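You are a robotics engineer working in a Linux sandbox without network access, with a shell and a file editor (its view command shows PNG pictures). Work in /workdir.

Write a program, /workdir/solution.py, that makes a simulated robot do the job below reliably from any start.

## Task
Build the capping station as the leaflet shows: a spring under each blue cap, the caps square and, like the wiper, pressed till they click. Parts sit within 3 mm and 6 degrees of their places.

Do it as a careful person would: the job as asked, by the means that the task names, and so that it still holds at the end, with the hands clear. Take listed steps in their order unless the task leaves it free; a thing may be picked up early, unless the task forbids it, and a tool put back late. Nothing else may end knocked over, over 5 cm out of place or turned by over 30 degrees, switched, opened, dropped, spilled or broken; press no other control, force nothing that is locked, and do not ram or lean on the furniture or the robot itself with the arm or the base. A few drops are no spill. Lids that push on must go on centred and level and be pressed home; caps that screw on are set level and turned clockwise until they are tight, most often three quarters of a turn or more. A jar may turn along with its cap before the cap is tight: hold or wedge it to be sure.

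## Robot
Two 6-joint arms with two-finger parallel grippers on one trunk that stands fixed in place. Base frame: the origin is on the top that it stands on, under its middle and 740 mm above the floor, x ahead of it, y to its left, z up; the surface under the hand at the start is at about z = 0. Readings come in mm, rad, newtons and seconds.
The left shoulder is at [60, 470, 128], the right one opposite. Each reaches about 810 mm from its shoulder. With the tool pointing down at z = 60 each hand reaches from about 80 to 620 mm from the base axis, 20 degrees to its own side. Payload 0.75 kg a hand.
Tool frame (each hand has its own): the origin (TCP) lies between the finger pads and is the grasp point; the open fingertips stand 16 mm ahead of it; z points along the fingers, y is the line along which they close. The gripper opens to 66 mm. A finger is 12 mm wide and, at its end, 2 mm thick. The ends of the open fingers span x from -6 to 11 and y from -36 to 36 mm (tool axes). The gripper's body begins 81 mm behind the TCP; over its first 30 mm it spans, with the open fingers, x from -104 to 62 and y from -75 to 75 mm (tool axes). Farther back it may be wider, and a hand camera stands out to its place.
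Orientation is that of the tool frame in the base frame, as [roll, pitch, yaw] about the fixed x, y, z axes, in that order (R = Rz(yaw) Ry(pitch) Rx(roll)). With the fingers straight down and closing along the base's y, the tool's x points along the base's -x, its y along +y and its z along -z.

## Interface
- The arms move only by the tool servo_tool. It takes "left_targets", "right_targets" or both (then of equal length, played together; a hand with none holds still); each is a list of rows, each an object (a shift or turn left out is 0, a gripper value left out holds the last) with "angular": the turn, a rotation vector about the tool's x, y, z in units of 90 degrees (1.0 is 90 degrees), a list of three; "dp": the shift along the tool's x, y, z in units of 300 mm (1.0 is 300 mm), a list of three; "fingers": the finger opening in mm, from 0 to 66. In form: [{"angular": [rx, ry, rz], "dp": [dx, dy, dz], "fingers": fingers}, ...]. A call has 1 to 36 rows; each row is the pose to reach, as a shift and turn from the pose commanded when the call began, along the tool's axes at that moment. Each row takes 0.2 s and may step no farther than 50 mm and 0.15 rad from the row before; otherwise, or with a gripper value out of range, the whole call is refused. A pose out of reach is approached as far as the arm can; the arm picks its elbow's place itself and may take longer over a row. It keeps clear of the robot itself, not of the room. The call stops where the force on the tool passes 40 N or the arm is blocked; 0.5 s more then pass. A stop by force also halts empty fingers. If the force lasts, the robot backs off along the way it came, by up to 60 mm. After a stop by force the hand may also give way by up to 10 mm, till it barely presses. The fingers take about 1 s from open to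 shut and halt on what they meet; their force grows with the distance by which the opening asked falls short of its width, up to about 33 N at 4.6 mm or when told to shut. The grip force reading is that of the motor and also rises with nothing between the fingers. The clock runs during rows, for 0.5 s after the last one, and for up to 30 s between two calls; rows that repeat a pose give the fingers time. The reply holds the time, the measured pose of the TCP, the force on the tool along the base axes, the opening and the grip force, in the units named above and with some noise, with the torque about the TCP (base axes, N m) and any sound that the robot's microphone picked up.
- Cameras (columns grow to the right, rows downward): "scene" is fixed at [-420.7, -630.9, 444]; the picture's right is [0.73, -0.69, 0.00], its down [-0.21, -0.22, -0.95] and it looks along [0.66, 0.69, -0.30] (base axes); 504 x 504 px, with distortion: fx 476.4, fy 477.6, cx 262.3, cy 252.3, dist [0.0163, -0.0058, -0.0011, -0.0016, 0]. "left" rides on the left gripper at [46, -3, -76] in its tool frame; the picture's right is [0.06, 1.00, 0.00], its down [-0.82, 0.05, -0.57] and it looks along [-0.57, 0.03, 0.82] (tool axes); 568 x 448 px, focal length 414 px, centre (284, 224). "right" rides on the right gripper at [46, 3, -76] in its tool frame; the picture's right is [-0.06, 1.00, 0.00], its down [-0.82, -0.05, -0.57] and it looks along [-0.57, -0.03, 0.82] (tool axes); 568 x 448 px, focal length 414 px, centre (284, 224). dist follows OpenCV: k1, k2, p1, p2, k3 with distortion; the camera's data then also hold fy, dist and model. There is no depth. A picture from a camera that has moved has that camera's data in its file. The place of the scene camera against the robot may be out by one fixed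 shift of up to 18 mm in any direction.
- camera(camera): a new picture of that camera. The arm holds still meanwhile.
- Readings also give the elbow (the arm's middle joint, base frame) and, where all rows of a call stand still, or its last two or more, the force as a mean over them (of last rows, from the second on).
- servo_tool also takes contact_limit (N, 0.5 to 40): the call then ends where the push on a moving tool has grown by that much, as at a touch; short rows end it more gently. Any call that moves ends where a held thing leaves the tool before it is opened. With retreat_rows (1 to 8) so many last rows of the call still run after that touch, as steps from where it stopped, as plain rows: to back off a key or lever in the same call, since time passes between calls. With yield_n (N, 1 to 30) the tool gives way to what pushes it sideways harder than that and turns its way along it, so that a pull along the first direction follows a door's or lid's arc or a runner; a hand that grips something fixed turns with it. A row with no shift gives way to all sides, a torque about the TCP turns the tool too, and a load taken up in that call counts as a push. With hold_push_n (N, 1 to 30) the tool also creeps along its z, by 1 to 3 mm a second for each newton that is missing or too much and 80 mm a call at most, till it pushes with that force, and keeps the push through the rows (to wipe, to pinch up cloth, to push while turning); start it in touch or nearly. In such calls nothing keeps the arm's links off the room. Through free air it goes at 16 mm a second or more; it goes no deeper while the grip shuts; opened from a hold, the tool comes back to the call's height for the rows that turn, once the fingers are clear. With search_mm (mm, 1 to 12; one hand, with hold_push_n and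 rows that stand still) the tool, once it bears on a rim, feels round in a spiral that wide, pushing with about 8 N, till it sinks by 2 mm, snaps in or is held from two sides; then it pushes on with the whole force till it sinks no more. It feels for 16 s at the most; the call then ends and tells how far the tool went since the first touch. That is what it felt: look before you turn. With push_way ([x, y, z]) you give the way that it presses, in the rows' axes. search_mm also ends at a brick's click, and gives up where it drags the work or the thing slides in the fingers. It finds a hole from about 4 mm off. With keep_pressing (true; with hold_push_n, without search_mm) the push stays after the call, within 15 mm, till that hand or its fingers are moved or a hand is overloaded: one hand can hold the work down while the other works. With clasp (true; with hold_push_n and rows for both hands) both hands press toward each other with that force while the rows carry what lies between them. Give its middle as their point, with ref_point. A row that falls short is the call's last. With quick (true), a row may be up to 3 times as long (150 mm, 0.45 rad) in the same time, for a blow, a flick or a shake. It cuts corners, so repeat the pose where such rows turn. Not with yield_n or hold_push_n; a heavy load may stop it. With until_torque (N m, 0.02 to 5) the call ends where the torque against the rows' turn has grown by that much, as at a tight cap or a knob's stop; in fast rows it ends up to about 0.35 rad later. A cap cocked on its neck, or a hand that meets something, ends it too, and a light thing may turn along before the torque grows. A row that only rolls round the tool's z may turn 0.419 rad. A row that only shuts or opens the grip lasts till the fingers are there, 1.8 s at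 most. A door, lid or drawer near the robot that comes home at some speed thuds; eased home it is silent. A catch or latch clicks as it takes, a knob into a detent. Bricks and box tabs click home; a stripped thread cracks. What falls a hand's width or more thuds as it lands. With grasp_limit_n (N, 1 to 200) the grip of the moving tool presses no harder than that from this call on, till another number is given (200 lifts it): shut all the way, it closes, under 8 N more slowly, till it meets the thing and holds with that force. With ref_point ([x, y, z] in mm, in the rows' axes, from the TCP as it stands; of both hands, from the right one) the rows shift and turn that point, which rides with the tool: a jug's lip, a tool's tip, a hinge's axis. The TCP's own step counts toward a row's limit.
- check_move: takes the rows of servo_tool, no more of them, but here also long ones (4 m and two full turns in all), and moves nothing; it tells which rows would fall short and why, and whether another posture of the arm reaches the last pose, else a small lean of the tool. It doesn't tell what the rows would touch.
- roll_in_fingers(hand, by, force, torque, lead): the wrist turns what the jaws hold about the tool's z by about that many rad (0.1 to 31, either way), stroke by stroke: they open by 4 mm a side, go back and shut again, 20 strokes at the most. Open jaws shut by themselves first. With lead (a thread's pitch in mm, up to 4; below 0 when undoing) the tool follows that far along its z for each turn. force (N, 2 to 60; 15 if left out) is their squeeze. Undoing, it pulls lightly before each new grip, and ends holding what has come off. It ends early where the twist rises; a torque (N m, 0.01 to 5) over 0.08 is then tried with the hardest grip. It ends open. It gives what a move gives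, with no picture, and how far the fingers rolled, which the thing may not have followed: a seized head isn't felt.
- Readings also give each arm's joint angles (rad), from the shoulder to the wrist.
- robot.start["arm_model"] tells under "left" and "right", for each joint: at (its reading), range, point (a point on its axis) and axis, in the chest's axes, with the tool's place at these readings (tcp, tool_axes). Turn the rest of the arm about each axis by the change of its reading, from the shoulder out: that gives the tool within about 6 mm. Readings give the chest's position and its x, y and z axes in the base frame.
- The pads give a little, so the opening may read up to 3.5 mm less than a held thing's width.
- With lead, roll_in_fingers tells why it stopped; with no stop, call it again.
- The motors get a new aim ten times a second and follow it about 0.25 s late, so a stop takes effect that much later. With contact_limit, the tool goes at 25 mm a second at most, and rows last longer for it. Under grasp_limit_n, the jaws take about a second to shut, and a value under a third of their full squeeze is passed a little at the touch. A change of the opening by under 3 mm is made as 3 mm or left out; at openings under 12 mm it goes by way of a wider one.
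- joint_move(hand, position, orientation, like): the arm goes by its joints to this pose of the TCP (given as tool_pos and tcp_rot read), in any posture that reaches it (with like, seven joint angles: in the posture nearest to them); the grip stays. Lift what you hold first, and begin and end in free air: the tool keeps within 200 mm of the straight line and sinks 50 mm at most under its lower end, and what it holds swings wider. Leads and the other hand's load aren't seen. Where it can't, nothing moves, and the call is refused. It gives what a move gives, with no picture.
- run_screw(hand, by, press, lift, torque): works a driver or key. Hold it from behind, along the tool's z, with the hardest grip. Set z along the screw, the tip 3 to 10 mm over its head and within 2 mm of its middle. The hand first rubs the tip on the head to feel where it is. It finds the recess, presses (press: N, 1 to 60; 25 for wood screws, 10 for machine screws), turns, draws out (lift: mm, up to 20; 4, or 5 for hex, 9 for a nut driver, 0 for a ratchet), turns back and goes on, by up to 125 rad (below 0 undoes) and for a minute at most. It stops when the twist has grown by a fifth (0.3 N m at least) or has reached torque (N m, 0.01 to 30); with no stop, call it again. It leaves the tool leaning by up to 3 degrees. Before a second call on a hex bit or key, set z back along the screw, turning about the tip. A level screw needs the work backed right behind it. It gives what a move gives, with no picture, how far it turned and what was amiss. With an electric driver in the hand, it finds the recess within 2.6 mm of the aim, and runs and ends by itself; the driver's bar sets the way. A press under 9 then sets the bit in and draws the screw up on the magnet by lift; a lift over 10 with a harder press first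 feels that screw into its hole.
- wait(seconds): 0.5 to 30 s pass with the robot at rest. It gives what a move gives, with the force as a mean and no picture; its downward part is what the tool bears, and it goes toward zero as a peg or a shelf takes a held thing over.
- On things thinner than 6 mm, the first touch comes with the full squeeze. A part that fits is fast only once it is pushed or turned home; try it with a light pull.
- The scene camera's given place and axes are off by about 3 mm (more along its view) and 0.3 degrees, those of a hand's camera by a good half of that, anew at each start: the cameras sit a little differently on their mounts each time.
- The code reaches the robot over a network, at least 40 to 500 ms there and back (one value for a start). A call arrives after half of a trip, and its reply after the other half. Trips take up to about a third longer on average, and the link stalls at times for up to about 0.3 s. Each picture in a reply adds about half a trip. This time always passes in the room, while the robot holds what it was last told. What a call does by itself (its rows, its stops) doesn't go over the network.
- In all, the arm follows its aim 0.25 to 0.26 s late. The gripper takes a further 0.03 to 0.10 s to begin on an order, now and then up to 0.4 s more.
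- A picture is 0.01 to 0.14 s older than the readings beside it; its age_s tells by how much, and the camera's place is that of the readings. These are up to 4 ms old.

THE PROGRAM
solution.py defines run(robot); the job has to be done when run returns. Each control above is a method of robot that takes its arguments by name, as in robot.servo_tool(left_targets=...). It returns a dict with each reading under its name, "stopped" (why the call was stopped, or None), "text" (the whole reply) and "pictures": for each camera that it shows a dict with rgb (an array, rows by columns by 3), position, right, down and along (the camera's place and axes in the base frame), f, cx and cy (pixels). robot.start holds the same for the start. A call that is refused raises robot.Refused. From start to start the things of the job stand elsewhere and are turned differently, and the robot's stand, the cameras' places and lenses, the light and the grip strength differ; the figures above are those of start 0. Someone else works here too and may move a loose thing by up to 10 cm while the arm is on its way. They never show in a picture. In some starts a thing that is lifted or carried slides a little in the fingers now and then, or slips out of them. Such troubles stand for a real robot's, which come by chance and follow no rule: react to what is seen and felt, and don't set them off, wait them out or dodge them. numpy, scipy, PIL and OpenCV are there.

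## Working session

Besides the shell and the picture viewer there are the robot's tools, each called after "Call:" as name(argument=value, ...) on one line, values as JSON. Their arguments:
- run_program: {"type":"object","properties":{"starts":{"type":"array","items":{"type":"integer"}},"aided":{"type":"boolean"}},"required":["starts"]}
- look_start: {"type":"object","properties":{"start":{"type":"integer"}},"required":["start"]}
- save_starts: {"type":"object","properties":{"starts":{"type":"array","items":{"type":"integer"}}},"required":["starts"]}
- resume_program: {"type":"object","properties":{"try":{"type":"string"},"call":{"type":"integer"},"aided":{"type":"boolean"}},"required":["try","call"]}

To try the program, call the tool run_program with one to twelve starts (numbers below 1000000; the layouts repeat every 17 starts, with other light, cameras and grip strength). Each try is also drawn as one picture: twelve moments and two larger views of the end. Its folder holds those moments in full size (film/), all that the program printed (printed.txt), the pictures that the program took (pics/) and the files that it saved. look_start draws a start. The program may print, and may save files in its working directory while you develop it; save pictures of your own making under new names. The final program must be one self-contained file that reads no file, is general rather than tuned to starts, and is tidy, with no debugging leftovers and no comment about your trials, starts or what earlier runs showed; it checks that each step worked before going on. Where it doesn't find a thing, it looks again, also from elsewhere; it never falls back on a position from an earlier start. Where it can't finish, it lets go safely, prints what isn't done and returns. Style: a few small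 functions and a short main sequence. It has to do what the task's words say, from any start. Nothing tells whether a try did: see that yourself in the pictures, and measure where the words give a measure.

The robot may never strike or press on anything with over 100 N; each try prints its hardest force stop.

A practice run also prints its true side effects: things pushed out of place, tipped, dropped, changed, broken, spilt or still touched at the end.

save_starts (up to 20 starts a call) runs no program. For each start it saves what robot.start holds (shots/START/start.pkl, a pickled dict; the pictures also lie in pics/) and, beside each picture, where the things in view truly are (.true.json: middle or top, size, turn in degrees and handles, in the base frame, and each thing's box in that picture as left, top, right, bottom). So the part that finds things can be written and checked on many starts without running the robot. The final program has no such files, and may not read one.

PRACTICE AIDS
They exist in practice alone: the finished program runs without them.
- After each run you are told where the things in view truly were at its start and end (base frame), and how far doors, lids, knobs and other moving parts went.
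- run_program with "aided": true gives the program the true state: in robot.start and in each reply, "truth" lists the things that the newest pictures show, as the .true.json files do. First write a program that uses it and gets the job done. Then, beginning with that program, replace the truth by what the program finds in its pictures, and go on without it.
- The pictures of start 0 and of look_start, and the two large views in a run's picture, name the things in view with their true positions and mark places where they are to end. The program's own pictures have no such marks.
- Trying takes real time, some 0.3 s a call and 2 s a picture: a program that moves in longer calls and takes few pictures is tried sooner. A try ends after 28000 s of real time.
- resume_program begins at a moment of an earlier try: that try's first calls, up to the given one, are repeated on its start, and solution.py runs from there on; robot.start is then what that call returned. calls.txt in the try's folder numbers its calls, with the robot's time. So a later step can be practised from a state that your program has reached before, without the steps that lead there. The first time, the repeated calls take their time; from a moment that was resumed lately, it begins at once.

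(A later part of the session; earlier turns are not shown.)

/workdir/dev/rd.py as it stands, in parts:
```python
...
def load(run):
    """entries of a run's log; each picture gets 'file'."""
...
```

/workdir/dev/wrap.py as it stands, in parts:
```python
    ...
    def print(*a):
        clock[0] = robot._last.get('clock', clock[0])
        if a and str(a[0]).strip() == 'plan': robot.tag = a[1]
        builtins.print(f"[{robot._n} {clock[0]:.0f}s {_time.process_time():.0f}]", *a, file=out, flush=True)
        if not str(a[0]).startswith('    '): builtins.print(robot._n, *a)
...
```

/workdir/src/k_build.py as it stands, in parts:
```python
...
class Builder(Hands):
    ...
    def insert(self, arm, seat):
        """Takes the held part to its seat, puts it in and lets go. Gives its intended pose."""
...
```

```bash
cd /workdir; cat runs/021_start107/debug.txt | grep -v "is it" | grep -v settle | cut -c1-170 | sed -n 1,400p | tail -230
```

```text
[80 0s 107]     inspected sled 0.9 [354.07 405.34  16.95] [-0. -0.  1.] 2
[84 0s 115]     inspected pad 0.86 [252.52 334.82  16.2 ] [ 0. -0.  1.] 2
[88 0s 118]     inspected funnel 0.93 [262.12 507.41  14.55] [-0.  0.  1.] 2
[92 0s 120]     inspected wiper 0.92 [315.41 213.69  16.25] [0. 0. 1.] 2
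[96 0s 122]     inspected cap 0.92 [280.02  95.73   8.35] [-0. -0.  1.] 2
[101 0s 123]     inspected cap 0.89 [348.03 -17.06   8.35] [-0. -0.  1.] 2
[105 0s 125]     inspected cap 0.87 [ 410.08 -168.74    8.35] [-0.  0.  1.] 2
[109 0s 126]     inspected cap 0.91 [ 411.02 -232.15    8.35] [-0.  0.  1.] 2
[115 0s 129]     inspected spring 0.78 [210.69  91.43  17.7 ] [-0.  0.  1.] 2
[120 0s 130]     inspected spring 0.78 [234.07 -88.64   7.7 ] [0. 0. 1.] 2
[124 0s 132]     inspected spring 0.9 [  73.98 -347.43    7.7 ] [-0. -0.  1.] 2
[128 0s 133]     inspected spring 0.82 [  58.24 -243.27    7.7 ] [-0.  0.  1.] 2
[128 0s 136]     plan spring False left [210.69  91.43  10.  ] 12 30 4.0 0
[132 0s 136]     see spring 0.73 [-0.23  0.13  0.23  0.05 -0.03  0.57]
[135 534s 136]     see spring 0.77 [ 0.77  0.17 -0.1  -0.07  0.02 -0.52]
[138 541s 137]     at grasp [-0.05 -2.86  0.48  0.55 -0.03 -0.09] opening 10.8
[151 541s 138]     inspected spring 0.81 [285.72   1.18   7.7 ] [-0. -0.  1.] 2
[151 541s 139]     plan gear True right [ 186.91 -237.29    0.  ] 15 33 0.9 0
[154 541s 139]     see gear 0.99 [ 0.14 -0.57 -0.78 -0.02  0.06  0.16]
[160 602s 139]     see gear 0.98 [ 0.02 -0.43 -0.27 -0.01  0.    0.01]
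[166 616s 140]     see gear 0.97 [-0.15  0.04 -0.36  0.02  0.   -0.01]
[172 633s 140] Trying again: stopped in row 8 (right hand): the force on the tool changed by as much as was asked; the commanded pose now lies on the row's line, as far a
[175 640s 140]     plan gear True right [ 187.45 -236.5    -1.41] 15 33 1.0 0
[177 640s 141]     see gear 0.96 [ 0.08 -0.49 -0.07  0.03  0.08 -0.04]
[182 655s 141]     see gear 0.96 [-0.07 -0.16 -0.15  0.02  0.07 -0.04]
[187 667s 141]     see gear 0.97 [ 0.16 -0.15  0.17  0.    0.03 -0.02]
[190 674s 141]     at grasp [-0.62 -0.71  0.55 -0.12 -0.05  0.29] opening 13.4
[193 674s 142]     in hand 0.87 [-0.33  0.22  0.48 -0.03 -0.11 -0.5 ] 0.85 13.4
[193 674s 142]     station 0.63 [ 0.17  0.29 -0.13 -0.04  0.01  0.05]
[196 693s 142]     down 15.5 [ 0.41 -0.42 16.  ] 0.9 False
[197 695s 142]     down 11.0 [ 0.62 -0.51 12.24] 1.4 False
[198 697s 142]     down 6.5 [ 0.55 -0.86  7.93] 1.5 False
[199 699s 142]     down 2.0 [ 0.37 -0.76  2.24] 1.1 False
[200 701s 142]     down -3 [ 0.5  -0.7  -1.16] 5.3 False
[201 701s 143]     in hand 0.9 [ 0.23 -0.05 -0.6  -0.04  0.41 -0.5 ] 0.88 13.4
[206 701s 143]     check 0.98 [-0.11 -0.13 -0.44 -0.09  0.26  0.8 ]
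[206 701s 143]     plan pad True left [252.52 334.82   0.  ] 40 58 1.0 0
[209 701s 143]     see pad 0.99 [ 0.25 -0.19 -0.35 -0.01 -0.03 -0.05]
[215 738s 143]     see pad 0.97 [-0.31  0.35  0.11 -0.01 -0.16 -0.01]
[220 750s 144]     see pad 0.97 [-0.35 -0.49  0.06 -0.01 -0.03 -0.02]
[223 758s 144]     at grasp [-4.72  3.72  3.69 -1.15 -0.61  0.57] opening 36.3
[226 758s 144]     in hand 0.82 [-0.84 -0.01 -0.34 -0.57  0.95 -0.05] 0.82 35.0
[226 758s 144]     station 0.93 [ 0.09  0.31 -0.38 -0.05 -0.01  0.04]
[232 783s 144]     down 15.0 [ 0.35 -2.6  18.75] 2.6 False
[233 789s 144]     stir 2.5 [-1.94 -1.27 16.33] 2.5 False
[234 791s 144]     down 10.5 [-2.76 -2.63 13.94] 2.3 False
[235 797s 144]     stir 2.5 [-1.84 -1.27 11.54] -0.2 False
[236 799s 144]     down 6.0 [-1.93 -2.48  9.56] 1.8 False
[237 804s 144]     stir 2.5 [-1.14 -0.33  7.65] 0.4 False
[238 806s 144]     down 1.5 [-1.35 -2.42  5.56] 2.1 False
[239 812s 145]     stir 2.5 [-1.01 -1.74  3.47] 1.1 False
[240 814s 145]     down -3 [-0.54 -2.56  0.98] 3.5 False
[241 814s 145]     in hand 0.93 [ 0.    0.08  0.39  0.08 -1.95  0.15] 0.92 35.2
[246 814s 145]     check 0.98 [-0.45 -0.19 -0.21  0.73  0.1  -0.05]
[246 814s 145]     plan funnel True left [262.12 507.41   0.  ] 47 65 1.6 0
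[248 814s 145]     see funnel 0.94 [ 0.15  0.39  0.04  0.12  0.   -0.  ]
[254 843s 146]     see funnel 0.85 [ 0.04 -0.31 -0.05 -0.05  0.12  0.11]
[260 857s 146]     see funnel 0.86 [-0.03 -0.05  0.37 -0.08  0.03 -0.18]
[268 880s 146]     at grasp [-8.25  3.18 -0.08 -0.57 -1.88  0.91] opening 46.4
[271 880s 147]     in hand 0.88 [-0.27  0.05  0.11 -0.4   0.65  0.02] 0.86 46.4
[271 880s 147]     station 0.85 [ 0.    0.14 -0.24 -0.05 -0.02  0.01]
[277 910s 147]     down 11.0 [ 0.78 -0.49 13.96] 1.5 False
[278 915s 147]     stir 2.5 [-1.06  0.38 11.66] 1.3 False
[279 917s 148]     down 6.5 [-0.22 -1.55  9.77] 1.0 False
[280 923s 148]     stir 2.5 [-0.43 -0.92  7.98] 0.2 False
[281 925s 148]     down 2.0 [-0.19 -1.58  5.79] 1.3 False
[282 931s 148]     stir 2.5 [-0.99  0.07  2.77] 1.8 False
[283 933s 148]     down -3 [-0.36 -1.51  0.89] 5.6 False
[284 933s 148]     in hand 0.88 [-0.02 -0.01 -0.    0.   -0.02 -0.06] 0.88 46.4
[289 933s 148]     check 0.91 [-0.86 -0.7   0.19 -0.13 -0.05  0.09]
[289 933s 149]     plan wiper True left [315.41 213.69   0.3 ] 40 58 1.0 0
[291 933s 149]     see wiper 0.97 [ 0.14 -0.11 -0.18 -0.03 -0.01 -0.  ]
[297 961s 149]     see wiper 0.93 [-0.75  0.33  0.07  0.11  0.03  0.01]
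[300 970s 149]     at grasp [-1.82  1.03  3.08 -0.24 -0.51  0.38] opening 38.7
[303 970s 150]     in hand 0.9 [-0.37  0.04  0.59 -0.12  0.16 -0.05] 0.9 38.7
[303 970s 150]     station 0.79 [ 0.02 -0.44  0.02  0.21  0.   -0.01]
[309 998s 150]     down 5.5 [ 1.25 -3.13  8.82] 5.6 False
[310 1004s 150]     stir 2.5 [ 0.05 -3.96  8.91] 3.2 False
[311 1009s 150]     stir 4.5 [-1.98 -2.89  8.41] 7.6 False
[312 1011s 150]     down 1.0 [-1.91 -2.85  8.4 ] 16.1 False
[313 1017s 150]     stir 2.5 [-1.72 -3.12  8.31] 10.0 False
[314 1023s 150]     stir 4.5 [-0.02 -1.34  2.82] 1.0 False
[315 1025s 150]     down -3 [ 0.52 -1.05 -0.07] 3.2 False
[316 1025s 151]     in hand 0.82 [-0.38 -0.15 -0.03 -0.14  2.6  -0.66] 0.8 38.7
[317 1028s 151]     press 10 [183.31 110.65  42.35] 7.2 False
[318 1029s 151]     press 14 [182.81 110.55  41.05] 11.6 True
[323 1029s 151]     check 0.88 [-0.29  0.42 -0.22 -0.37  0.33  0.37]
[323 1029s 151]     plan sled True left [354.07 405.34   0.  ] 40 58 2.1 0
[325 1029s 151]     see sled 0.94 [-0.27  0.52  0.48  0.05  0.09 -0.09]
[331 1061s 152]     see sled 0.92 [ 0.02 -0.19 -0.22 -0.    0.05 -0.01]
[337 1076s 152]     see sled 0.93 [ 0.22 -0.02 -0.13  0.01  0.01  0.1 ]
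[345 1099s 152]     at grasp [ 6.29  1.41  0.46 -0.25  1.53  0.72] opening 38.9
[349 1099s 153]     in hand 0.92 [-0.25 -0.08  0.05 -0.3  -0.08  0.94] 0.92 38.9
[349 1099s 153]     station 0.91 [ 0.46 -0.38  0.2  -0.01  0.05  0.11]
[355 1131s 153]     down 15.0 [-1.61  2.37 19.05] 3.7 False
[356 1137s 153]     stir 2.5 [ 0.16  0.6  18.02] 4.2 False
[357 1142s 153]     stir 4.5 [ 0.3   0.15 15.54] 0.2 False
[358 1144s 154]     down 10.5 [ 0.39  0.55 14.54] 1.2 False
[359 1150s 154]     stir 2.5 [ 0.74 -0.03 10.28] -0.1 False
[360 1152s 154]     down 6.0 [0.44 0.31 8.67] 1.3 False
[361 1158s 154]     stir 2.5 [0.22 0.23 6.46] -0.8 False
[362 1160s 154]     down 1.5 [0.22 0.41 4.57] 0.3 False
[363 1165s 154]     stir 2.5 [0.37 0.24 1.46] 0.4 False
[364 1167s 154]     down -3 [0.46 0.4  0.28] 4.8 False
[365 1167s 154]     in hand 0.89 [ 0.    0.05 -0.16  0.05  0.19 -0.41] 0.89 38.9
[370 1167s 155]     check 0.98 [ 0.19 -0.27  0.04 -0.15  0.12  0.19]
[370 1167s 158]     plan spring True left [285.72   1.18   0.  ] 12 30 2.0 0
[372 1167s 158]     see spring 0.86 [ 0.21 -0.44 -0.16 -0.04  0.02  0.16]
[378 1199s 158]     see spring 0.78 [-0.34 -0.12  0.36  0.07 -0.08  0.81]
[384 1215s 158]     see spring 0.83 [ 0.35  0.26  0.14  0.06 -0.05  0.86]
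[392 1238s 159]     at grasp [ 6.49 -1.19  7.9   0.15  0.89  0.14] opening 0.0
[395 1244s 159] Trying again: the fingers missed the spring
[403 1244s 160]     inspected spring 0.82 [284.68   6.96   7.7 ] [ 0. -0.  1.] 2
[403 1244s 163]     plan spring True left [284.68   6.96   0.  ] 12 30 2.0 0
[405 1244s 163]     see spring 0.79 [-0.34 -0.66 -0.12 -0.02 -0.02  0.53]
[411 1283s 163]     see spring 0.72 [-0.35  0.66 -0.38 -0.05  0.06  1.27]
[417 1299s 164]     see spring 0.75 [ 0.4  -0.1  -0.26  0.01  0.06 -0.41]
[425 1322s 164]     at grasp [ 7.6   0.75  6.67 -0.02  1.35  0.1 ] opening 0.0
[428 1329s 164] Trying again: the fingers missed the spring
[436 1329s 166]     inspected spring 0.82 [276.47  19.27   7.7 ] [0. 0. 1.] 2
[436 1329s 169]     plan spring True left [276.47  19.27   0.  ] 12 30 2.0 0
[438 1329s 169]     see spring 0.81 [ 0.68  0.29 -0.03 -0.02 -0.07  0.33]
[444 1369s 170]     see spring 0.78 [-0.74 -0.32 -0.01 -0.02 -0.05 -0.39]
[449 1382s 170]     see spring 0.83 [ 0.49  0.25  0.02 -0.01 -0.06  0.71]
[457 1404s 171]     at grasp [ 4.13  0.46  5.44  0.1   0.49 -0.13] opening 10.8
[460 1404s 171]     station 0.69 [-0.25 -0.54 -0.03  0.05 -0.25  0.15]
[466 1430s 171]     down 18.5 [-3.95  0.23 23.36] 1.0 False
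[467 1435s 171]     stir 2.5 [-3.03 -0.06 21.09] 2.7 False
[468 1441s 171]     stir 4.5 [-2.85  0.2  19.8 ] 1.2 False
[469 1443s 171]     down 14.0 [-3.   -0.19 17.59] 2.5 False
[470 1448s 171]     stir 2.5 [-1.61  0.31 15.23] 0.1 False
[471 1451s 171]     down 9.5 [-2.48 -0.41 14.22] 3.7 False
[472 1456s 171]     stir 2.5 [-2.1  -0.42 12.24] 6.3 False
[473 1462s 171]     stir 4.5 [-1.79 -0.56 10.84] 1.4 False
[474 1464s 171]     down 5.0 [-1.59 -0.61 10.14] 5.9 False
[475 1470s 171]     stir 2.5 [-1.41 -1.47  7.94] 3.0 False
[476 1475s 171]     stir 4.5 [-0.98 -1.27  5.76] -0.5 False
[477 1477s 171]     down 0.5 [-1.22 -1.    4.66] 3.5 False
[478 1483s 171]     stir 2.5 [-0.78 -0.03  1.29] 2.6 False
[479 1485s 171]     down -3 [-0.98 -0.3   0.19] 5.4 False
[485 1485s 171]     check 0.76 [-0.02  0.23 -0.29  0.94 -0.45 -0.25]
[485 1485s 173]     plan spring True right [  58.24 -243.27    0.  ] 12 30 2.1 0
[488 1485s 173]     see spring 0.92 [ 0.02  0.03  0.09 -0.02 -0.04  0.5 ]
[491 1513s 174]     see spring 0.81 [-0.11  0.57 -0.17  0.05 -0.04  0.19]
[494 1520s 174]     at grasp [ 0.79  0.43  2.02 -0.45  0.14  0.14] opening 10.1
[497 1520s 174]     station 0.55 [-0.62  0.42 -0.02  0.01  0.05 -0.27]
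[502 1546s 174]     down 18.5 [ 0.26 -0.14 17.53] 1.2 False
[503 1549s 174]     down 14.0 [ 0.44 -0.25 13.13] 1.3 False
[504 1551s 174]     down 9.5 [ 0.58 -0.74  9.74] 1.5 False
[505 1553s 174]     down 5.0 [ 0.14 -0.33  4.56] 1.3 False
[506 1555s 174]     down 0.5 [ 0.48 -0.44  2.26] 8.8 False
[507 1556s 174]     down -3 [ 0.83 -0.94  2.26] 10.6 False
[508 1562s 174]     stir 2.5 [ 0.67 -1.73  2.13] 6.7 False
[514 1562s 174]     check 0.58 [ 0.08 -0.05  0.42  1.58  1.38  0.23]
[514 1562s 176]     plan spring True right [234.07 -88.64   0.  ] 12 30 2.0 0
[516 1562s 176]     see spring 0.81 [-0.12  0.57  0.11 -0.04  0.02  0.62]
[520 1589s 176]     see spring 0.84 [ 1.27  0.76  0.05 -0.   -0.02 -0.34]
[523 1596s 177]     at grasp [-0.35 -0.46  0.89 -0.04 -0.22  0.03] opening 10.8
[526 1596s 177]     station 0.72 [-0.14  0.63 -0.4  -0.05  0.05 -0.15]
[531 1620s 177]     down 18.5 [-0.43 -0.01 17.09] 1.2 False
[532 1622s 177]     down 14.0 [ 0.43 -0.12 14.2 ] 0.7 False
[533 1624s 177]     down 9.5 [0.43 0.02 9.71] 0.8 False
[534 1626s 177]     down 5.0 [ 0.73 -0.03  5.52] 1.9 False
[535 1628s 177]     down 0.5 [ 0.53 -0.18  0.74] 5.4 False
[536 1630s 177]     down -3 [ 0.75 -0.32  0.72] 9.9 False
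[542 1630s 177]     check 0.82 [-0.41 -0.05 -0.33  0.25 -0.66  0.28]
[542 1630s 178]     plan spring True right [  73.98 -347.43    0.  ] 12 30 3.1 15
[544 1630s 178]     see spring 0.93 [-0.26 -0.13 -0.17  0.   -0.07 -0.24]
[547 1651s 178]     see spring 0.82 [ 0.17  0.13  0.03 -0.02  0.08  0.56]
[550 1658s 178]     at grasp [ 1.45 -0.08  2.49 -0.25  0.74 -0.02] opening 10.6
[553 1658s 179]     station 0.73 [ 0.4   0.35 -0.76 -0.02 -0.06  0.02]
[556 1677s 179]     down 18.5 [ 0.19 -0.41 18.44] 1.5 False
[557 1679s 179]     down 14.0 [ 0.34 -0.96 12.62] 0.9 False
[558 1681s 179]     down 9.5 [0.3  0.22 9.64] 0.8 False
[559 1683s 179]     down 5.0 [0.17 0.35 5.26] 1.3 False
[560 1685s 179]     down 0.5 [0.25 0.89 2.78] 8.0 False
[561 1687s 179]     down -3 [-0.24  1.48  2.75] 12.1 False
[562 1693s 179]     stir 2.5 [-0.54  1.4   2.65] 9.7 False
[563 1698s 179]     stir 4.5 [-0.7   0.42  2.14] 11.7 False
[569 1698s 179]     check 0.97 [-0.05 -0.71  0.32  1.11  0.22 -0.09]
[569 1698s 179]     plan cap True left [280.02  95.73   0.  ] 28 46 1.2 0
[572 1698s 179]     see cap 0.9 [-0.09  0.01  0.74 -0.06  0.02 -0.27]
[578 1735s 179]     see cap 0.9 [-0.   -0.03 -0.29 -0.05  0.01  0.11]
[584 1750s 180]     see cap 0.85 [-0.07 -0.58  0.7  -0.03  0.01 -0.09]
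[592 1772s 180]     at grasp [ 5.67  1.72  4.63 -0.43  0.84  0.37] opening 26.8
[595 1772s 181]     in hand 0.88 [ 0.52 -0.01  0.7  -0.51 -0.11  0.24] 0.88 26.8
[595 1772s 181]     station 0.64 [-0.08 -0.56 -0.08  0.09 -0.16 -0.2 ]
[601 1798s 181]     down 3.5 [ 1.85 -2.92  7.31] 2.6 False
[602 1803s 181]     stir 2.5 [-0.47 -3.93  6.88] 3.7 False
[603 1809s 181]     stir 4.5 [ 0.27 -3.83  6.68] 5.3 False
[606 1809s 182]     in hand 0.89 [-0.06 -0.06 -0.29  0.36  2.92 -0.09] 0.89 26.8
[606 1809s 182]     station 0.74 [ 0.76  0.22  0.77 -0.16 -0.22 -0.26]
[612 1830s 182]     down 3.5 [-0.07 -3.24  7.39] 1.7 False
[613 1836s 182]     stir 2.5 [-0.87 -3.09  6.61] 4.0 False
[614 1842s 182]     stir 4.5 [-1.45 -3.44  6.1 ] 5.1 False
[615 1844s 182]     down -3 [-0.24 -5.59  4.81] 8.6 False
[616 1850s 182]     stir 2.5 [-0.01 -5.11  4.5 ] 7.4 False
[617 1855s 182]     stir 4.5 [ 0.58 -6.08  3.68] 7.5 False
[620 1855s 182]     in hand 0.96 [-0.48  0.03 -0.24  0.15 11.17 -0.27] 0.56 26.8
[622 1855s 183]     in hand 0.89 [-0.16 -0.01  0.41  0.43 -0.08  0.11] 0.89 26.8
[622 1855s 183]     station 0.68 [ 0.15 -0.85 -0.59  0.1  -0.04  0.18]
[628 1880s 183]     down 3.5 [ 0.99 -1.94  7.93] 1.1 False
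[629 1886s 183]     stir 2.5 [ 0.76 -2.64  7.64] 3.9 False
[630 1892s 183]     stir 4.5 [ 2.08 -3.35  7.82] 3.3 False
[631 1894s 183]     down -3 [ 2.58 -5.16  6.57] 8.1 False
[632 1900s 183]     stir 2.5 [ 1.82 -5.65  6.17] 7.3 False
[633 1905s 183]     stir 4.5 [ 1.52 -6.05  5.67] 8.2 False
[636 1905s 184]     in hand 0.92 [-0.44 -0.03 -0.2   0.26  7.26  0.01] 0.7 26.8
[638 1905s 185]     in hand 0.91 [-0.02  0.16  0.14 -0.12  0.03 -0.06] 0.91 26.8
[638 1905s 185]     station 0.75 [-0.25 -0.37 -0.48  0.06  0.07  0.2 ]
[644 1930s 185]     down 3.5 [ 0.13 -3.26  7.34] 2.5 False
[645 1935s 185]     stir 2.5 [ 0.3  -3.04  7.15] 3.6 False
[646 1941s 185]     stir 4.5 [ 2.07 -3.57  7.44] 3.0 False
[647 1943s 185]     down -3 [ 2.34 -5.42  7.11] 9.0 False
[648 1949s 185]     stir 2.5 [ 1.83 -6.17  7.01] 7.8 False
[649 1954s 185]     stir 4.5 [ 1.69 -6.72  6.9 ] 9.6 False
[650 1958s 185] Trying again: the cap would not go on its seat
[654 1958s 185]     in hand 0.96 [ 0.1  -0.04 -0.45 -0.29  1.47 -0.05] 0.95 26.8
[666 1958s 187]     inspected cap 0.91 [285.27  -2.59   8.35] [ 0. -0.  1.] 2
[666 1958s 187]     plan cap True left [285.27  -2.59   0.  ] 18 36 1.7 0
[670 1958s 188]     see cap 0.91 [-0.05 -0.86  0.53  0.01 -0.02  0.35]
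[676 2032s 188]     see cap 0.89 [-0.43 -0.01  0.36 -0.07 -0.04 -0.35]
[682 2048s 188]     see cap 0.84 [ 0.19  0.05  0.02 -0.03 -0.03  0.18]
[690 2071s 189]     at grasp [  1.1  -10.77  10.63   1.85   0.14   0.16] opening 13.6
[694 2071s 189]     in hand 0.93 [ 0.24  0.01  0.4   1.44  0.67 -0.26] 0.89 13.6
[694 2071s 189]     station 0.69 [-0.07  0.18 -0.52 -0.07 -0.2  -0.24]
[700 2103s 189]     down 3.5 [-2.25  4.22  8.23] 2.9 False
[701 2107s 189] Trying again: the cap slipped out
[715 2107s 190]     nothing at [148.33  59.71  10.  ]
[829 2107s 200] Not finished: a cap was not found. Still to be fitted: cap, cap, cap, cap
```

```bash
cd /workdir; grep -n "settle" runs/021_start107/debug.txt | cut -c1-170 | sed -n 1,50p; echo; cat runs/021_start108/debug.txt | grep -v "is it" | cut -c1-170 | awk -F'[][ ]' '$2>=495 && $2<=560'
```

```text
77:[133 531s 136]     settle [ 0.42 -1.2  -0.12] [-1.2   4.12 -6.01  2.29  2.33  2.22] [0. 0. 0. 0. 0. 0.]
78:[134 534s 136]     settle [ 0.85 -0.65  0.86] [-0.19 -1.06 -1.69  3.31 -1.09  1.74] [ 0.48 -1.65  2.4  -0.91 -0.93 -0.89]
86:[155 592s 139]     settle [ 14.31 -19.39   0.15] [-88.96 -34.6   38.15   4.29 -12.    59.66] [0. 0. 0. 0. 0. 0.]
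87:[156 594s 139]     settle [ 14.02 -17.55  -0.28] [-86.02 -26.32  30.94   7.6   -8.6   45.41] [ 8.    8.   -8.   -1.72  4.8  -8.  ]
88:[157 597s 139]     settle [ 13.62 -17.47  -0.58] [-81.48 -23.17  28.74   2.8   -5.18  50.87] [ 8.    8.   -8.   -4.76  8.   -8.  ]
89:[158 599s 139]     settle [ 12.57 -18.12   0.21] [-81.19 -28.61  31.37   5.42  -2.47  51.44] [ 8.    8.   -8.   -5.88  8.   -8.  ]
90:[159 602s 139]     settle [ 13.44 -18.29   0.17] [-80.92 -28.74  31.65   0.2   -4.55  47.04] [ 8.  8. -8. -8.  8. -8.]
92:[161 606s 139]     settle [ 13.58 -18.39  -0.08] [-79.68 -29.26  33.32  -2.52  -7.43  49.31] [ 8.  8. -8. -8.  8. -8.]
93:[162 608s 139]     settle [ 13.5  -18.26   0.27] [-81.12 -27.36  29.82   0.49  -1.97  47.79] [ 8.    8.   -8.   -6.99  8.   -8.  ]
94:[163 611s 139]     settle [ 14.01 -18.06  -0.32] [-82.31 -24.56  29.23   0.41  -4.19  47.72] [ 8.    8.   -8.   -7.19  8.   -8.  ]
95:[164 614s 139]     settle [ 13.51 -18.37   0.07] [-81.33 -27.16  30.44   0.47  -2.84  46.62] [ 8.    8.   -8.   -7.35  8.   -8.  ]
96:[165 616s 139]     settle [ 13.07 -18.15  -0.4 ] [-81.21 -24.89  29.95   3.12  -2.63  49.08] [ 8.    8.   -8.   -7.54  8.   -8.  ]
98:[167 620s 140]     settle [ 13.92 -17.21  -0.44] [-79.51 -21.    25.85  -0.7   -2.62  50.07] [ 8.  8. -8. -8.  8. -8.]
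99:[168 623s 140]     settle [ 13.31 -17.98  -0.45] [-79.92 -24.69  29.98   0.47  -4.15  48.98] [ 8.    8.   -8.   -7.72  8.   -8.  ]
100:[169 625s 140]     settle [ 13.48 -18.77  -1.04] [-82.22 -23.66  31.36   0.56  -4.48  51.63] [ 8.    8.   -8.   -7.91  8.   -8.  ]
101:[170 628s 140]     settle [ 13.38 -18.47  -0.54] [-84.42 -26.56  32.41   5.5   -6.05  44.36] [ 8.  8. -8. -8.  8. -8.]
102:[171 631s 140]     settle [ 13.41 -18.45   0.03] [-81.22 -27.63  31.17   0.45  -3.44  47.67] [ 8.  8. -8. -8.  8. -8.]
106:[178 647s 141]     settle [2.38 5.65 5.6 ] [  6.95  -3.58 -19.5   -7.81   9.09  -7.06] [ 8.  8. -8. -8.  8. -8.]
107:[179 650s 141]     settle [0.84 2.16 4.14] [ 3.83 -7.13 -9.37 -4.39  9.77 -9.25] [ 5.22  8.   -0.2  -4.88  4.36 -5.17]
108:[180 652s 141]     settle [0.52 2.45 2.72] [ 5.84 -5.71 -5.07 -5.15  0.67 -3.43] [ 3.69  8.    3.55 -3.12  0.45 -1.47]
109:[181 655s 141]     settle [0.45 1.09 1.84] [ 1.69 -6.41 -0.59 -1.95 -1.62 -3.44] [ 1.35  8.    5.57 -1.06  0.19 -0.1 ]
111:[183 659s 141]     settle [0.43 0.8  1.5 ] [ 2.17 -5.1  -0.59 -3.5  -0.95  2.19] [ 1.35  8.    5.57 -1.06  0.19 -0.1 ]
112:[184 662s 141]     settle [0.7  0.93 2.01] [ 0.72 -5.31 -2.49 -2.26  1.56 -0.11] [ 0.49  8.    5.81  0.34  0.57 -0.98]
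113:[185 664s 141]     settle [1.14 1.42 2.34] [-3.47 -4.13 -5.24  3.56  3.18 -5.9 ] [ 0.2   8.    6.8   1.24 -0.06 -0.93]
114:[186 667s 141]     settle [-0.17  1.1   1.21] [ 3.96 -4.18 -0.41 -2.4  -1.59  1.34] [ 1.59  8.    8.   -0.18 -1.33  1.43]
119:[194 687s 142]     settle [ 0.44  0.94 -1.76] [ 1.24  8.98 -9.78 -4.09  4.92 -0.8 ] [ 1.59  8.    8.   -0.18 -1.33  1.43]
120:[195 690s 142]     settle [-0.2   0.28  0.76] [ 2.28 -4.79  5.75 -4.14 -6.77  0.78] [ 1.09  4.41  8.    1.45 -3.3   1.75]
130:[210 728s 143]     settle [ 1.22 -4.04  4.9 ] [  3.82 -18.73  -1.44 -21.07  -5.42  13.74] [ 0.48 -1.65  2.4  -0.91 -0.93 -0.89]
131:[211 730s 143]     settle [ 0.75 -3.05  2.71] [  3.83  -9.86  -1.25 -17.79  -4.67  10.92] [-1.05  5.85  2.98  7.51  1.24 -6.39]
132:[212 733s 143]     settle [ 0.7  -2.89  2.22] [  2.34  -4.5   -4.55 -14.97  -0.11   3.77] [-2.58  8.    3.48  8.    3.1  -8.  ]
133:[213 736s 143]     settle [-1.78 -3.3   2.41] [ -3.8  -12.8    2.81 -16.6   -1.87   3.58] [-3.51  8.    5.3   8.    3.15 -8.  ]
134:[214 738s 143]     settle [-0.59 -2.49  3.01] [  1.08 -11.27  -1.18 -15.49   2.42   5.76] [-2.    8.    4.18  8.    3.9  -8.  ]
136:[216 742s 144]     settle [-0.42 -2.67  1.8 ] [  2.29  -7.02  -0.37 -17.52  -1.88   5.11] [-2.43  8.    4.65  8.    2.93 -8.  ]
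137:[217 744s 144]     settle [ 0.08 -3.03  1.8 ] [ -0.52  -3.71  -3.65 -13.63  -0.11   0.01] [-3.34  8.    4.79  8.    3.68 -8.  ]
138:[218 747s 144]     settle [-1.29 -1.72  1.49] [ -0.83  -9.81   3.55 -11.4   -2.08  -1.59] [-3.13  8.    6.25  8.    3.72 -8.  ]
139:[219 750s 144]     settle [-0.22 -1.08  1.59] [  3.18  -6.92   0.29 -10.4    0.19  10.84] [-2.8   8.    4.83  8.    4.56 -7.37]
144:[227 770s 144]     settle [ 1.13 -2.63  5.34] [ -2.41  -9.12  -8.59   4.43   5.61 -12.68] [-2.8   8.    4.83  8.    4.56 -7.37]
145:[228 772s 144]     settle [ 1.07 -2.33  4.44] [ -2.24 -10.14  -3.81   4.41  -0.41  -4.49] [-1.84  8.    8.    6.23  2.31 -2.3 ]
146:[229 775s 144]     settle [ 0.66 -1.59  3.73] [-0.06 -8.09 -3.82  0.31  2.24 -0.31] [-0.94  8.    8.    4.47  2.47 -0.5 ]
147:[230 778s 144]     settle [ 1.05 -1.59  4.03] [-0.37 -8.72 -4.15  2.54  2.44 -4.72] [-0.91  8.    8.    4.34  1.58 -0.37]
148:[231 781s 144]     settle [ 0.96 -1.8   3.53] [ 0.55 -6.88 -4.6   0.3   1.81  0.31] [-0.77  8.    8.    3.33  0.6   1.52]
162:[249 832s 145]     settle [-3.13 -4.07 -2.62] [  5.47  -1.23  12.53 -26.59  -4.26  24.71] [-0.99  8.    8.    3.21 -0.13  1.39]
163:[250 835s 145]     settle [-1.45 -3.74 -1.23] [  3.08  -2.6    7.78 -23.69  -2.9   13.45] [-3.18  8.    2.99  8.    1.58 -8.  ]
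164:[251 838s 145]     settle [ 0.06 -4.63  0.27] [ -3.45  -2.34   1.28 -22.52   2.73   3.11] [-4.41  8.   -0.12  8.    2.74 -8.  ]
165:[252 840s 145]     settle [ 0.86 -4.04 -0.43] [ -1.39   2.73  -0.22 -22.57  -0.79   5.26] [-3.03  8.   -0.63  8.    1.64 -8.  ]
166:[253 843s 145]     settle [ 0.11 -4.14  0.27] [  0.38  -4.59   3.25 -24.48  -0.54   9.09] [-2.47  6.91 -0.55  8.    1.96 -8.  ]
168:[255 847s 146]     settle [ 0.42 -3.32  0.82] [  2.06  -5.02   1.29 -22.13   1.06  13.26] [-2.62  8.   -1.84  8.    2.17 -8.  ]
169:[256 849s 146]     settle [ 0.71 -2.89  0.82] [  1.51  -3.61   0.04 -19.36   1.    11.08] [-3.45  8.   -2.36  8.    1.75 -8.  ]
170:[257 852s 146]     settle [ 0.91 -4.04 -0.07] [  0.05  -0.81   1.41 -24.5   -2.49  12.75] [-4.05  8.   -2.38  8.    1.35 -8.  ]
171:[258 855s 146]     settle [ 0.11 -3.52  0.12] [  1.41  -4.34   3.61 -22.19  -1.93  13.71] [-4.07  8.   -2.94  8.    2.35 -8.  ]

[497 1727s 181]     check 0.9 [-0.78 -0.57 -0.04 -0.03 -0.31  0.14]
[497 1727s 181]     plan cap True right [ 141.36 -326.94    0.  ] 28 46 1.5 0
[499 1727s 181]     see cap 0.96 [ 0.3  -0.09  0.47 -0.06 -0.01 -0.4 ]
[500 1746s 181]     settle [0.33 1.27 1.33] [-2.57 -4.53 -2.46  4.43  0.64 -0.22] [-1.98  3.41 -4.53  2.07  5.15 -2.11]
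[501 1749s 181]     settle [0.43 1.32 0.94] [-0.34  1.63 -5.12  1.81  2.32  3.57] [-0.95  5.23 -3.54  0.3   4.89 -2.02]
[502 1752s 181]     settle [0.21 0.56 0.87] [ 3.69 -2.71 -1.74 -3.18  1.76  2.7 ] [-0.82  4.57 -1.49 -0.43  3.96 -3.45]
[503 1752s 181]     see cap 0.95 [-0.18  0.11 -0.61 -0.07 -0.    0.01]
[506 1760s 182]     at grasp [-0.68 -1.25 33.67  0.07  0.06  0.25] opening 0.0
[509 1769s 182] Trying again: the fingers missed the cap
[519 1769s 183]     inspected cap 0.89 [ 141.38 -327.11    8.35] [0. 0. 1.] 2
[519 1769s 183]     plan cap True right [ 327.79 -387.39    0.  ] 28 46 1.6 0
[522 1769s 183]     see cap 0.92 [-0.59  0.02  0.75 -0.01 -0.06 -0.05]
[523 1818s 183]     settle [-0.   -0.74 16.75] [ -2.86 -37.92 -25.53   0.28  64.34  -9.23] [-0.82  4.57 -1.49 -0.43  3.96 -3.45]
[524 1821s 183]     settle [-0.64 -0.59 13.65] [ -0.59 -34.53 -16.72  -1.52  49.72  -0.21] [ 0.33  8.    8.   -0.54 -8.    0.24]
[525 1824s 183]     settle [-0.75 -0.56 13.14] [ -1.94 -33.65 -15.64   1.01  47.9    1.9 ] [ 0.56  8.    8.    0.07 -8.    0.33]
[526 1827s 183]     settle [-0.9  -0.17 13.44] [ -1.72 -32.85 -17.75   3.09  51.56  -4.07] [ 1.34  8.    8.   -0.34 -8.   -0.43]
[527 1830s 183]     settle [-0.8  -0.77 12.94] [ -3.9  -31.99 -16.68   3.15  49.6   -3.34] [ 2.03  8.    8.   -1.57 -8.    1.19]
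[528 1830s 183]     see cap 0.93 [ 0.26 -0.87  0.13 -0.05 -0.03 -0.13]
[529 1834s 184]     settle [-1.13 -0.44 13.31] [ -0.25 -34.66 -15.15  -0.42  48.87   0.06] [ 3.58  8.    8.   -2.83 -8.    2.53]
[530 1837s 184]     settle [-0.89  0.07 13.62] [  1.85 -35.64 -15.29  -1.36  47.79   4.74] [ 3.68  8.    8.   -2.66 -8.    2.5 ]
[531 1840s 184]     settle [-1.24  0.45 12.51] [  3.81 -31.27 -15.77  -1.86  47.93   2.9 ] [ 2.94  8.    8.   -2.12 -8.    0.61]
[532 1843s 184]     settle [-0.97 -0.34 13.21] [ -1.38 -32.43 -17.27   1.73  51.    -2.34] [ 1.42  8.    8.   -1.38 -8.   -0.55]
[533 1846s 184]     settle [-1.42 -0.14 13.41] [  1.08 -35.52 -14.57  -0.41  49.1    2.39] [ 1.97  8.    8.   -2.07 -8.    0.38]
[534 1846s 184]     see cap 0.91 [ 0.17  0.79  0.38 -0.02 -0.05  0.22]
[535 1850s 184]     settle [-0.81 -0.73 13.43] [ -1.69 -33.56 -16.92  -0.19  50.53   0.46] [ 1.54  8.    8.   -1.9  -8.   -0.57]
[536 1853s 184]     settle [-0.82 -0.34 13.23] [ -0.16 -31.56 -18.39  -0.46  51.98   1.13] [ 2.21  8.    8.   -1.83 -8.   -0.76]
[537 1856s 184]     settle [-0.82 -0.84 13.73] [ -2.02 -34.26 -17.35  -0.24  51.74  -2.81] [ 2.28  8.    8.   -1.65 -8.   -1.21]
[538 1859s 184]     settle [-0.71 -0.54 13.63] [ -1.08 -33.5  -17.81  -0.22  51.42  -1.89] [ 3.09  8.    8.   -1.55 -8.   -0.08]
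[539 1862s 184]     settle [-1.69 -0.44 13.73] [  0.83 -37.77 -13.33  -1.16  49.16  -3.44] [ 3.52  8.    8.   -1.46 -8.    0.67]
[542 1870s 184]     at grasp [-0.61  5.52 24.66 -0.63  0.05  0.1 ] opening 0.0
[545 1879s 184] Trying again: the fingers missed the cap
[554 1879s 185]     inspected cap 0.84 [ 326.72 -387.87    8.35] [ 0. -0.  1.] 2
[554 1879s 185]     plan cap True right [ 326.72 -387.87    0.  ] 28 46 1.6 0
[556 1879s 186]     see cap 0.97 [ 0.34 -0.1   0.71 -0.05 -0.    0.19]
[557 1909s 186]     settle [-0.59 -0.14 13.27] [ -0.3  -30.93 -19.46   0.57  52.47   1.15] [ 3.19  8.    8.   -1.   -8.    2.05]
[558 1912s 186]     settle [-0.3  -0.23 13.06] [ -1.74 -30.28 -19.38   1.92  50.84  -0.1 ] [ 3.31  8.    8.   -1.23 -8.    1.59]
[559 1915s 186]     settle [-0.73 -0.53 13.59] [ -0.16 -34.4  -16.77  -1.61  50.18  -2.4 ] [ 4.01  8.    8.   -2.   -8.    1.62]
[560 1918s 186]     settle [-0.84  0.18 13.38] [  1.62 -33.58 -16.86  -0.33  49.47   0.61] [ 4.07  8.    8.   -1.35 -8.    2.58]
```

```bash
cd /workdir; cat dev/rd.py; cat > tmp/t50.py <<'E'
import sys; sys.path.insert(0,'dev'); import rd, numpy as np, re
L=rd.load(sys.argv[1]); a,b=int(sys.argv[2]),int(sys.argv[3])
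for e in L:
    if a<=e['n']<=b and e['name']!='note':
        kw={k:(len(v) if isinstance(v,list) and k.endswith('targets') else v) for k,v in e['kw'].items()}
        t=e['rep'].get('text','')
        print(e['n'],e['name'],kw, e['rep'].get('stopped')); 
        if e['name']!='camera': print('    ',t[:int(sys.argv[4]) if len(sys.argv)>4 else 600].replace('\n',' | '))
E
python tmp/t50.py 021_start108 502 507 1200
```

```text
import pickle, glob, numpy as np, re
from PIL import Image
def load(run):
    """entries of a run's log; each picture gets 'file'."""
    d=run if '/' in run else glob.glob(f'/workdir/runs/{run}*')[0]
    out=[]
    with open(d+'/log.pkl','rb') as f:
        while True:
            try: out.append(pickle.load(f))
            except Exception: break
    for cam in ('left','right','scene'):
        files=sorted(glob.glob(f'{d}/pics/*_{cam}.png'),key=lambda s:int(s.split('/')[-1].split('_')[0]))
        ps=[e['rep']['pictures'][cam] for e in out if cam in e['rep']['pictures']]
        if len(ps)!=len(files): files=files[len(files)-len(ps):] if len(files)>len(ps) and not CUT else files
        for p,f in zip(ps,files): p['file']=f
    return out
CUT=True
def shots(run):
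    """(tag, cam, picture, last readings, truth)"""
    res=[]; last=None
    for e in load(run):
        if 'clock' in e['rep']: last=e['rep']
        for cam,p in e['rep']['pictures'].items():
            if 'file' in p: res.append(dict(tag=e['tag'],cam=cam,pic=p,last=last,truth=e['rep'].get('truth'),n=e['n']))
    return res
def rgb(p): return np.array(Image.open(p['file']).convert('RGB'))
502 camera {'camera': 'right'} None
503 servo_tool {'right_targets': 14, 'contact_limit': 15} None
     clock: 1755.4 | left_tool_pos: [364.0, 471.2, 260.6] | left_tcp_rot: [3.138, 0.024, -3.138] | left_wrist_force: [-0.2, -0.2, 0.1] | left_moment: [-0.01, 0.03, 0.02] | left_opening: 19.2 | left_finger_force: 0.2 | left_joint angles: [-0.002, -0.194, 0.0, 1.676, -0.003, 1.635, 0.0] | left_elbow: [60.8, 470.0, 433.8] | right_tool_pos: [136.3, -324.3, 38.1] | right_tcp_rot: [3.128, 0.017, -0.92] | right_wrist_force: [0.4, 0.2, 2.0] | right_moment: [-0.06, -0.03, 0.01] | right_opening: 45.5 | right_finger_force: 0.0 | right_joint angles: [1.063, -0.419, 0.0, 2.67, 0.026, 0.897, -1.176] | right_elbow: [27.1, -529.0, 426.0] | right hand out of reach, approached as far as the arm can: row 4 (row 4: the arm would meet the robot's body; short by 3.0 mm and 0.0 rad) | right joints allow a turn about the tool's z of: [1.92, 0.0] | chest position: [0.0, -0.1, 128.1] | chest axes: [[1.0, 0.0, 0.0], [0.0, 1.0, 0.0], [0.0, 0.0, 1.0]]
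504 servo_tool {'right_targets': 9} None
     clock: 1758.4 | left_tool_pos: [364.0, 471.2, 260.6] | left_tcp_rot: [3.138, 0.024, -3.138] | left_wrist_force: [0.2, 0.4, 0.3] | left_moment: [0.0, -0.02, -0.02] | left_opening: 19.2 | left_finger_force: 0.0 | left_joint angles: [-0.002, -0.194, 0.0, 1.676, -0.003, 1.635, 0.0] | left_elbow: [60.8, 470.0, 433.8] | right_tool_pos: [135.0, -326.4, 53.2] | right_tcp_rot: [3.124, 0.017, -0.918] | right_wrist_force: [-1.5, 0.6, -2.5] | right_moment: [0.07, -0.03, -0.06] | right_opening: 45.5 | right_finger_force: 0.0 | right_joint angles: [1.063, -0.475, 0.0, 2.644, 0.026, 0.981, -1.176] | right_elbow: [19.1, -543.1, 422.0] | right joints allow a turn about the tool's z of: [4.189, -1.745] | chest position: [0.0, -0.1, 128.1] | chest axes: [[1.0, 0.0, 0.0], [0.0, 1.0, 0.0], [0.0, 0.0, 1.0]]
505 servo_tool {'right_targets': 1, 'grasp_limit_n': 200} None
     clock: 1760.4 | left_tool_pos: [364.0, 471.2, 260.6] | left_tcp_rot: [3.138, 0.024, -3.138] | left_wrist_force: [-0.8, 0.3, -0.8] | left_mean force: [0.17, -0.17, -0.13] | left_moment: [-0.01, 0.0, -0.05] | left_opening: 19.2 | left_finger_force: 0.1 | left_joint angles: [-0.002, -0.194, 0.0, 1.676, -0.003, 1.635, 0.0] | left_elbow: [60.8, 470.0, 433.8] | right_tool_pos: [135.3, -325.5, 54.2] | right_tcp_rot: [3.124, 0.02, -0.916] | right_wrist_force: [-0.4, 0.4, -2.0] | right_mean force: [-0.89, -0.12, -1.59] | right_moment: [0.05, -0.03, -0.05] | right_opening: 0.0 | right_finger_force: 20.2 | right_joint angles: [1.061, -0.475, 0.0, 2.641, 0.028, 0.984, -1.182] | right_elbow: [19.1, -543.1, 422.0] | right joints allow a turn about the tool's z of: [4.189, -1.745] | chest position: [0.0, -0.1, 128.1] | chest axes: [[1.0, 0.0, 0.0], [0.0, 1.0, 0.0], [0.0, 0.0, 1.0]]
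506 servo_tool {'right_targets': 7} None
     clock: 1763.0 | left_tool_pos: [364.0, 471.2, 260.6] | left_tcp_rot: [3.138, 0.024, -3.138] | left_wrist_force: [-0.3, 0.6, -0.5] | left_moment: [-0.02, -0.02, -0.01] | left_opening: 19.2 | left_finger_force: 0.1 | left_joint angles: [-0.002, -0.194, 0.0, 1.676, -0.003, 1.635, 0.0] | left_elbow: [60.8, 470.0, 433.8] | right_tool_pos: [134.2, -327.6, 69.1] | right_tcp_rot: [3.122, 0.016, -0.918] | right_wrist_force: [0.0, -0.1, -3.3] | right_moment: [0.07, 0.0, 0.04] | right_opening: 0.0 | right_finger_force: 20.7 | right_joint angles: [1.061, -0.52, 0.0, 2.611, 0.026, 1.063, -1.176] | right_elbow: [12.0, -555.0, 418.1] | right joints allow a turn about the tool's z of: [4.189, -1.745] | chest position: [0.0, -0.1, 128.1] | chest axes: [[1.0, 0.0, 0.0], [0.0, 1.0, 0.0], [0.0, 0.0, 1.0]]
507 servo_tool {'right_targets': 1, 'grasp_limit_n': 200} None
     clock: 1764.8 | left_tool_pos: [364.0, 471.2, 260.6] | left_tcp_rot: [3.138, 0.024, -3.138] | left_wrist_force: [-0.2, 0.6, -0.6] | left_mean force: [0.06, -0.11, -0.08] | left_moment: [0.01, 0.01, 0.0] | left_opening: 19.2 | left_finger_force: 0.0 | left_joint angles: [-0.002, -0.194, 0.0, 1.676, -0.003, 1.635, 0.0] | left_elbow: [60.8, 470.0, 433.8] | right_tool_pos: [134.4, -327.1, 69.7] | right_tcp_rot: [3.122, 0.02, -0.909] | right_wrist_force: [0.5, 0.8, -2.4] | right_mean force: [-0.27, 0.07, -2.23] | right_moment: [0.03, -0.07, -0.05] | right_opening: 35.0 | right_finger_force: 0.1 | right_joint angles: [1.061, -0.522, 0.0, 2.609, 0.028, 1.063, -1.185] | right_elbow: [12.0, -555.0, 418.1] | right joints allow a turn about the tool's z of: [4.189, -1.745] | chest position: [0.0, -0.1, 128.1] | chest axes: [[1.0, 0.0, 0.0], [0.0, 1.0, 0.0], [0.0, 0.0, 1.0]]
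```

```bash
cd /workdir; cat > tmp/t51.py <<'E'
import sys,glob; sys.path.insert(0,'dev'); import rd, numpy as np, re
for run in sys.argv[1:]:
    L=rd.load(run); print('==',run,L[-1]['n'])
    for e in L:
        t=e['rep'].get('text','')
        odd=[l for l in t.split('\n') if not re.match(r'(clock|left_|right_|chest|(left|right) joints allow|picture|heard)',l) and l.strip()]
        if e['name'] not in('note','start','camera') and odd: print(e['n'],e['name'],[ (k,len(v)) for k,v in e['kw'].items() if k.endswith('targets')],' | '.join(odd)[:330])
E
python tmp/t51.py 021_start107 021_start104 021_start105 021_start111 021_start112 020_start0 020_start14; python tmp/t51.py 021_start108 | head -20
```

```text
== 021_start107 833
122 servo_tool [('right_targets', 13)] right hand out of reach, approached as far as the arm can: row 10 (row 10: the arm would meet the robot's body; short by 1.0 mm and 0.052 rad)
141 servo_tool [('left_targets', 27)] stopped in row 26 (left hand): the force on the tool changed by as much as was asked; the commanded pose now lies on the row's line, as far along as the tool got
171 servo_tool [('right_targets', 12)] stopped in row 8 (right hand): the force on the tool changed by as much as was asked; the commanded pose now lies on the row's line, as far along as the tool got
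700 servo_tool [('left_targets', 24)] stopped in row 17 (left hand): the held thing left the tool; the commanded pose is now the measured one
== 021_start104 537
143 servo_tool [('left_targets', 26)] stopped in row 26 (left hand): the force on the tool changed by as much as was asked; the commanded pose now lies on the row's line, as far along as the tool got
== 021_start105 504
== 021_start111 494
== 021_start112 370
== 020_start0 363
== 020_start14 522
== 021_start108 970
503 servo_tool [('right_targets', 14)] right hand out of reach, approached as far as the arm can: row 4 (row 4: the arm would meet the robot's body; short by 3.0 mm and 0.0 rad)
608 servo_tool [('right_targets', 14)] right hand out of reach, approached as far as the arm can: row 5 (row 5: the arm would meet the robot's body; short by 4.0 mm and 0.0 rad)
650 servo_tool [('left_targets', 12)] left hand out of reach, approached as far as the arm can: row 3 (row 3: joint 5 at its end (1 is at the shoulder); short by 4.0 mm and 0.0 rad)
```

```bash
cd /workdir; python tmp/t50.py 021_start107 121 123 1500 | cut -c1-1500 | sed 's/left_[a-z_ ]*: [^|]*|//g'; python tmp/t50.py 021_start108 650 650 1500 | sed 's/right_[a-z_ ]*: [^|]*|//g'; python tmp/t50.py 021_start108 608 608 1500 | sed 's/left_[a-z_ ]*: [^|]*|//g'
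```

```text
121 camera {'camera': 'right'} None
122 servo_tool {'right_targets': 13} None
     clock: 495.1 |         right_tool_pos: [71.2, -323.7, 76.3] | right_tcp_rot: [-3.12, -0.326, -0.958] | right_wrist_force: [-0.3, 2.3, -0.7] | right_moment: [0.06, 0.01, -0.06] | right_opening: 66.0 | right_finger_force: 0.1 | right_joint angles: [1.719, -0.37, 0.0, 2.519, -0.171, 1.281, -0.396] | right_elbow: [68.2, -522.0, 429.1] | right hand out of reach, approached as far as the arm can: row 10 (row 10: the arm would meet the robot's body; short by 1.0 mm and 0.052 rad) | right joints allow a turn about the tool's z of: [1.745, 0.0] | chest position: [-0.2, -0.0, 128.1] | chest axes: [[1.0, 0.0, 0.0], [0.0, 1.0, 0.0], [0.0, 0.0, 1.0]]
123 camera {'camera': 'right'} None
650 servo_tool {'left_targets': 12} None
     clock: 2186.3 | left_tool_pos: [368.8, 476.5, 420.9] | left_tcp_rot: [3.11, 0.079, -3.096] | left_wrist_force: [-2.7, 1.0, -5.2] | left_moment: [0.0, 0.0, -0.03] | left_opening: 19.2 | left_finger_force: 0.0 | left_joint angles: [0.002, 0.012, 0.0, 0.86, -0.042, 2.192, 0.021] | left_elbow: [122.9, 469.9, 427.1] | left hand out of reach, approached as far as the arm can: row 3 (row 3: joint 5 at its end (1 is at the shoulder); short by 4.0 mm and 0.0 rad) |         left joints allow a turn about the tool's z of: [2.967, -2.967] | chest position: [0.0, -0.1, 128.1] | chest axes: [[1.0, 0.0, 0.0], [0.0, 1.0, 0.0], [0.0, 0.0, 1.0]]
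608 servo_tool {'right_targets': 14, 'contact_limit': 15} None
     clock: 2061.6 |         right_tool_pos: [139.5, -330.8, 49.6] | right_tcp_rot: [-3.129, -0.03, 2.223] | right_wrist_force: [1.3, 0.7, 2.1] | right_moment: [-0.03, 0.03, 0.0] | right_opening: 45.8 | right_finger_force: 0.1 | right_joint angles: [1.011, -0.476, 0.0, 2.66, 0.04, 0.96, 1.906] | right_elbow: [15.1, -542.0, 422.0] | right hand out of reach, approached as far as the arm can: row 5 (row 5: the arm would meet the robot's body; short by 4.0 mm and 0.0 rad) | right joints allow a turn about the tool's z of: [1.047, 0.0] | chest position: [0.0, -0.1, 128.1] | chest axes: [[1.0, 0.0, 0.0], [0.0, 1.0, 0.0], [0.0, 0.0, 1.0]]
```

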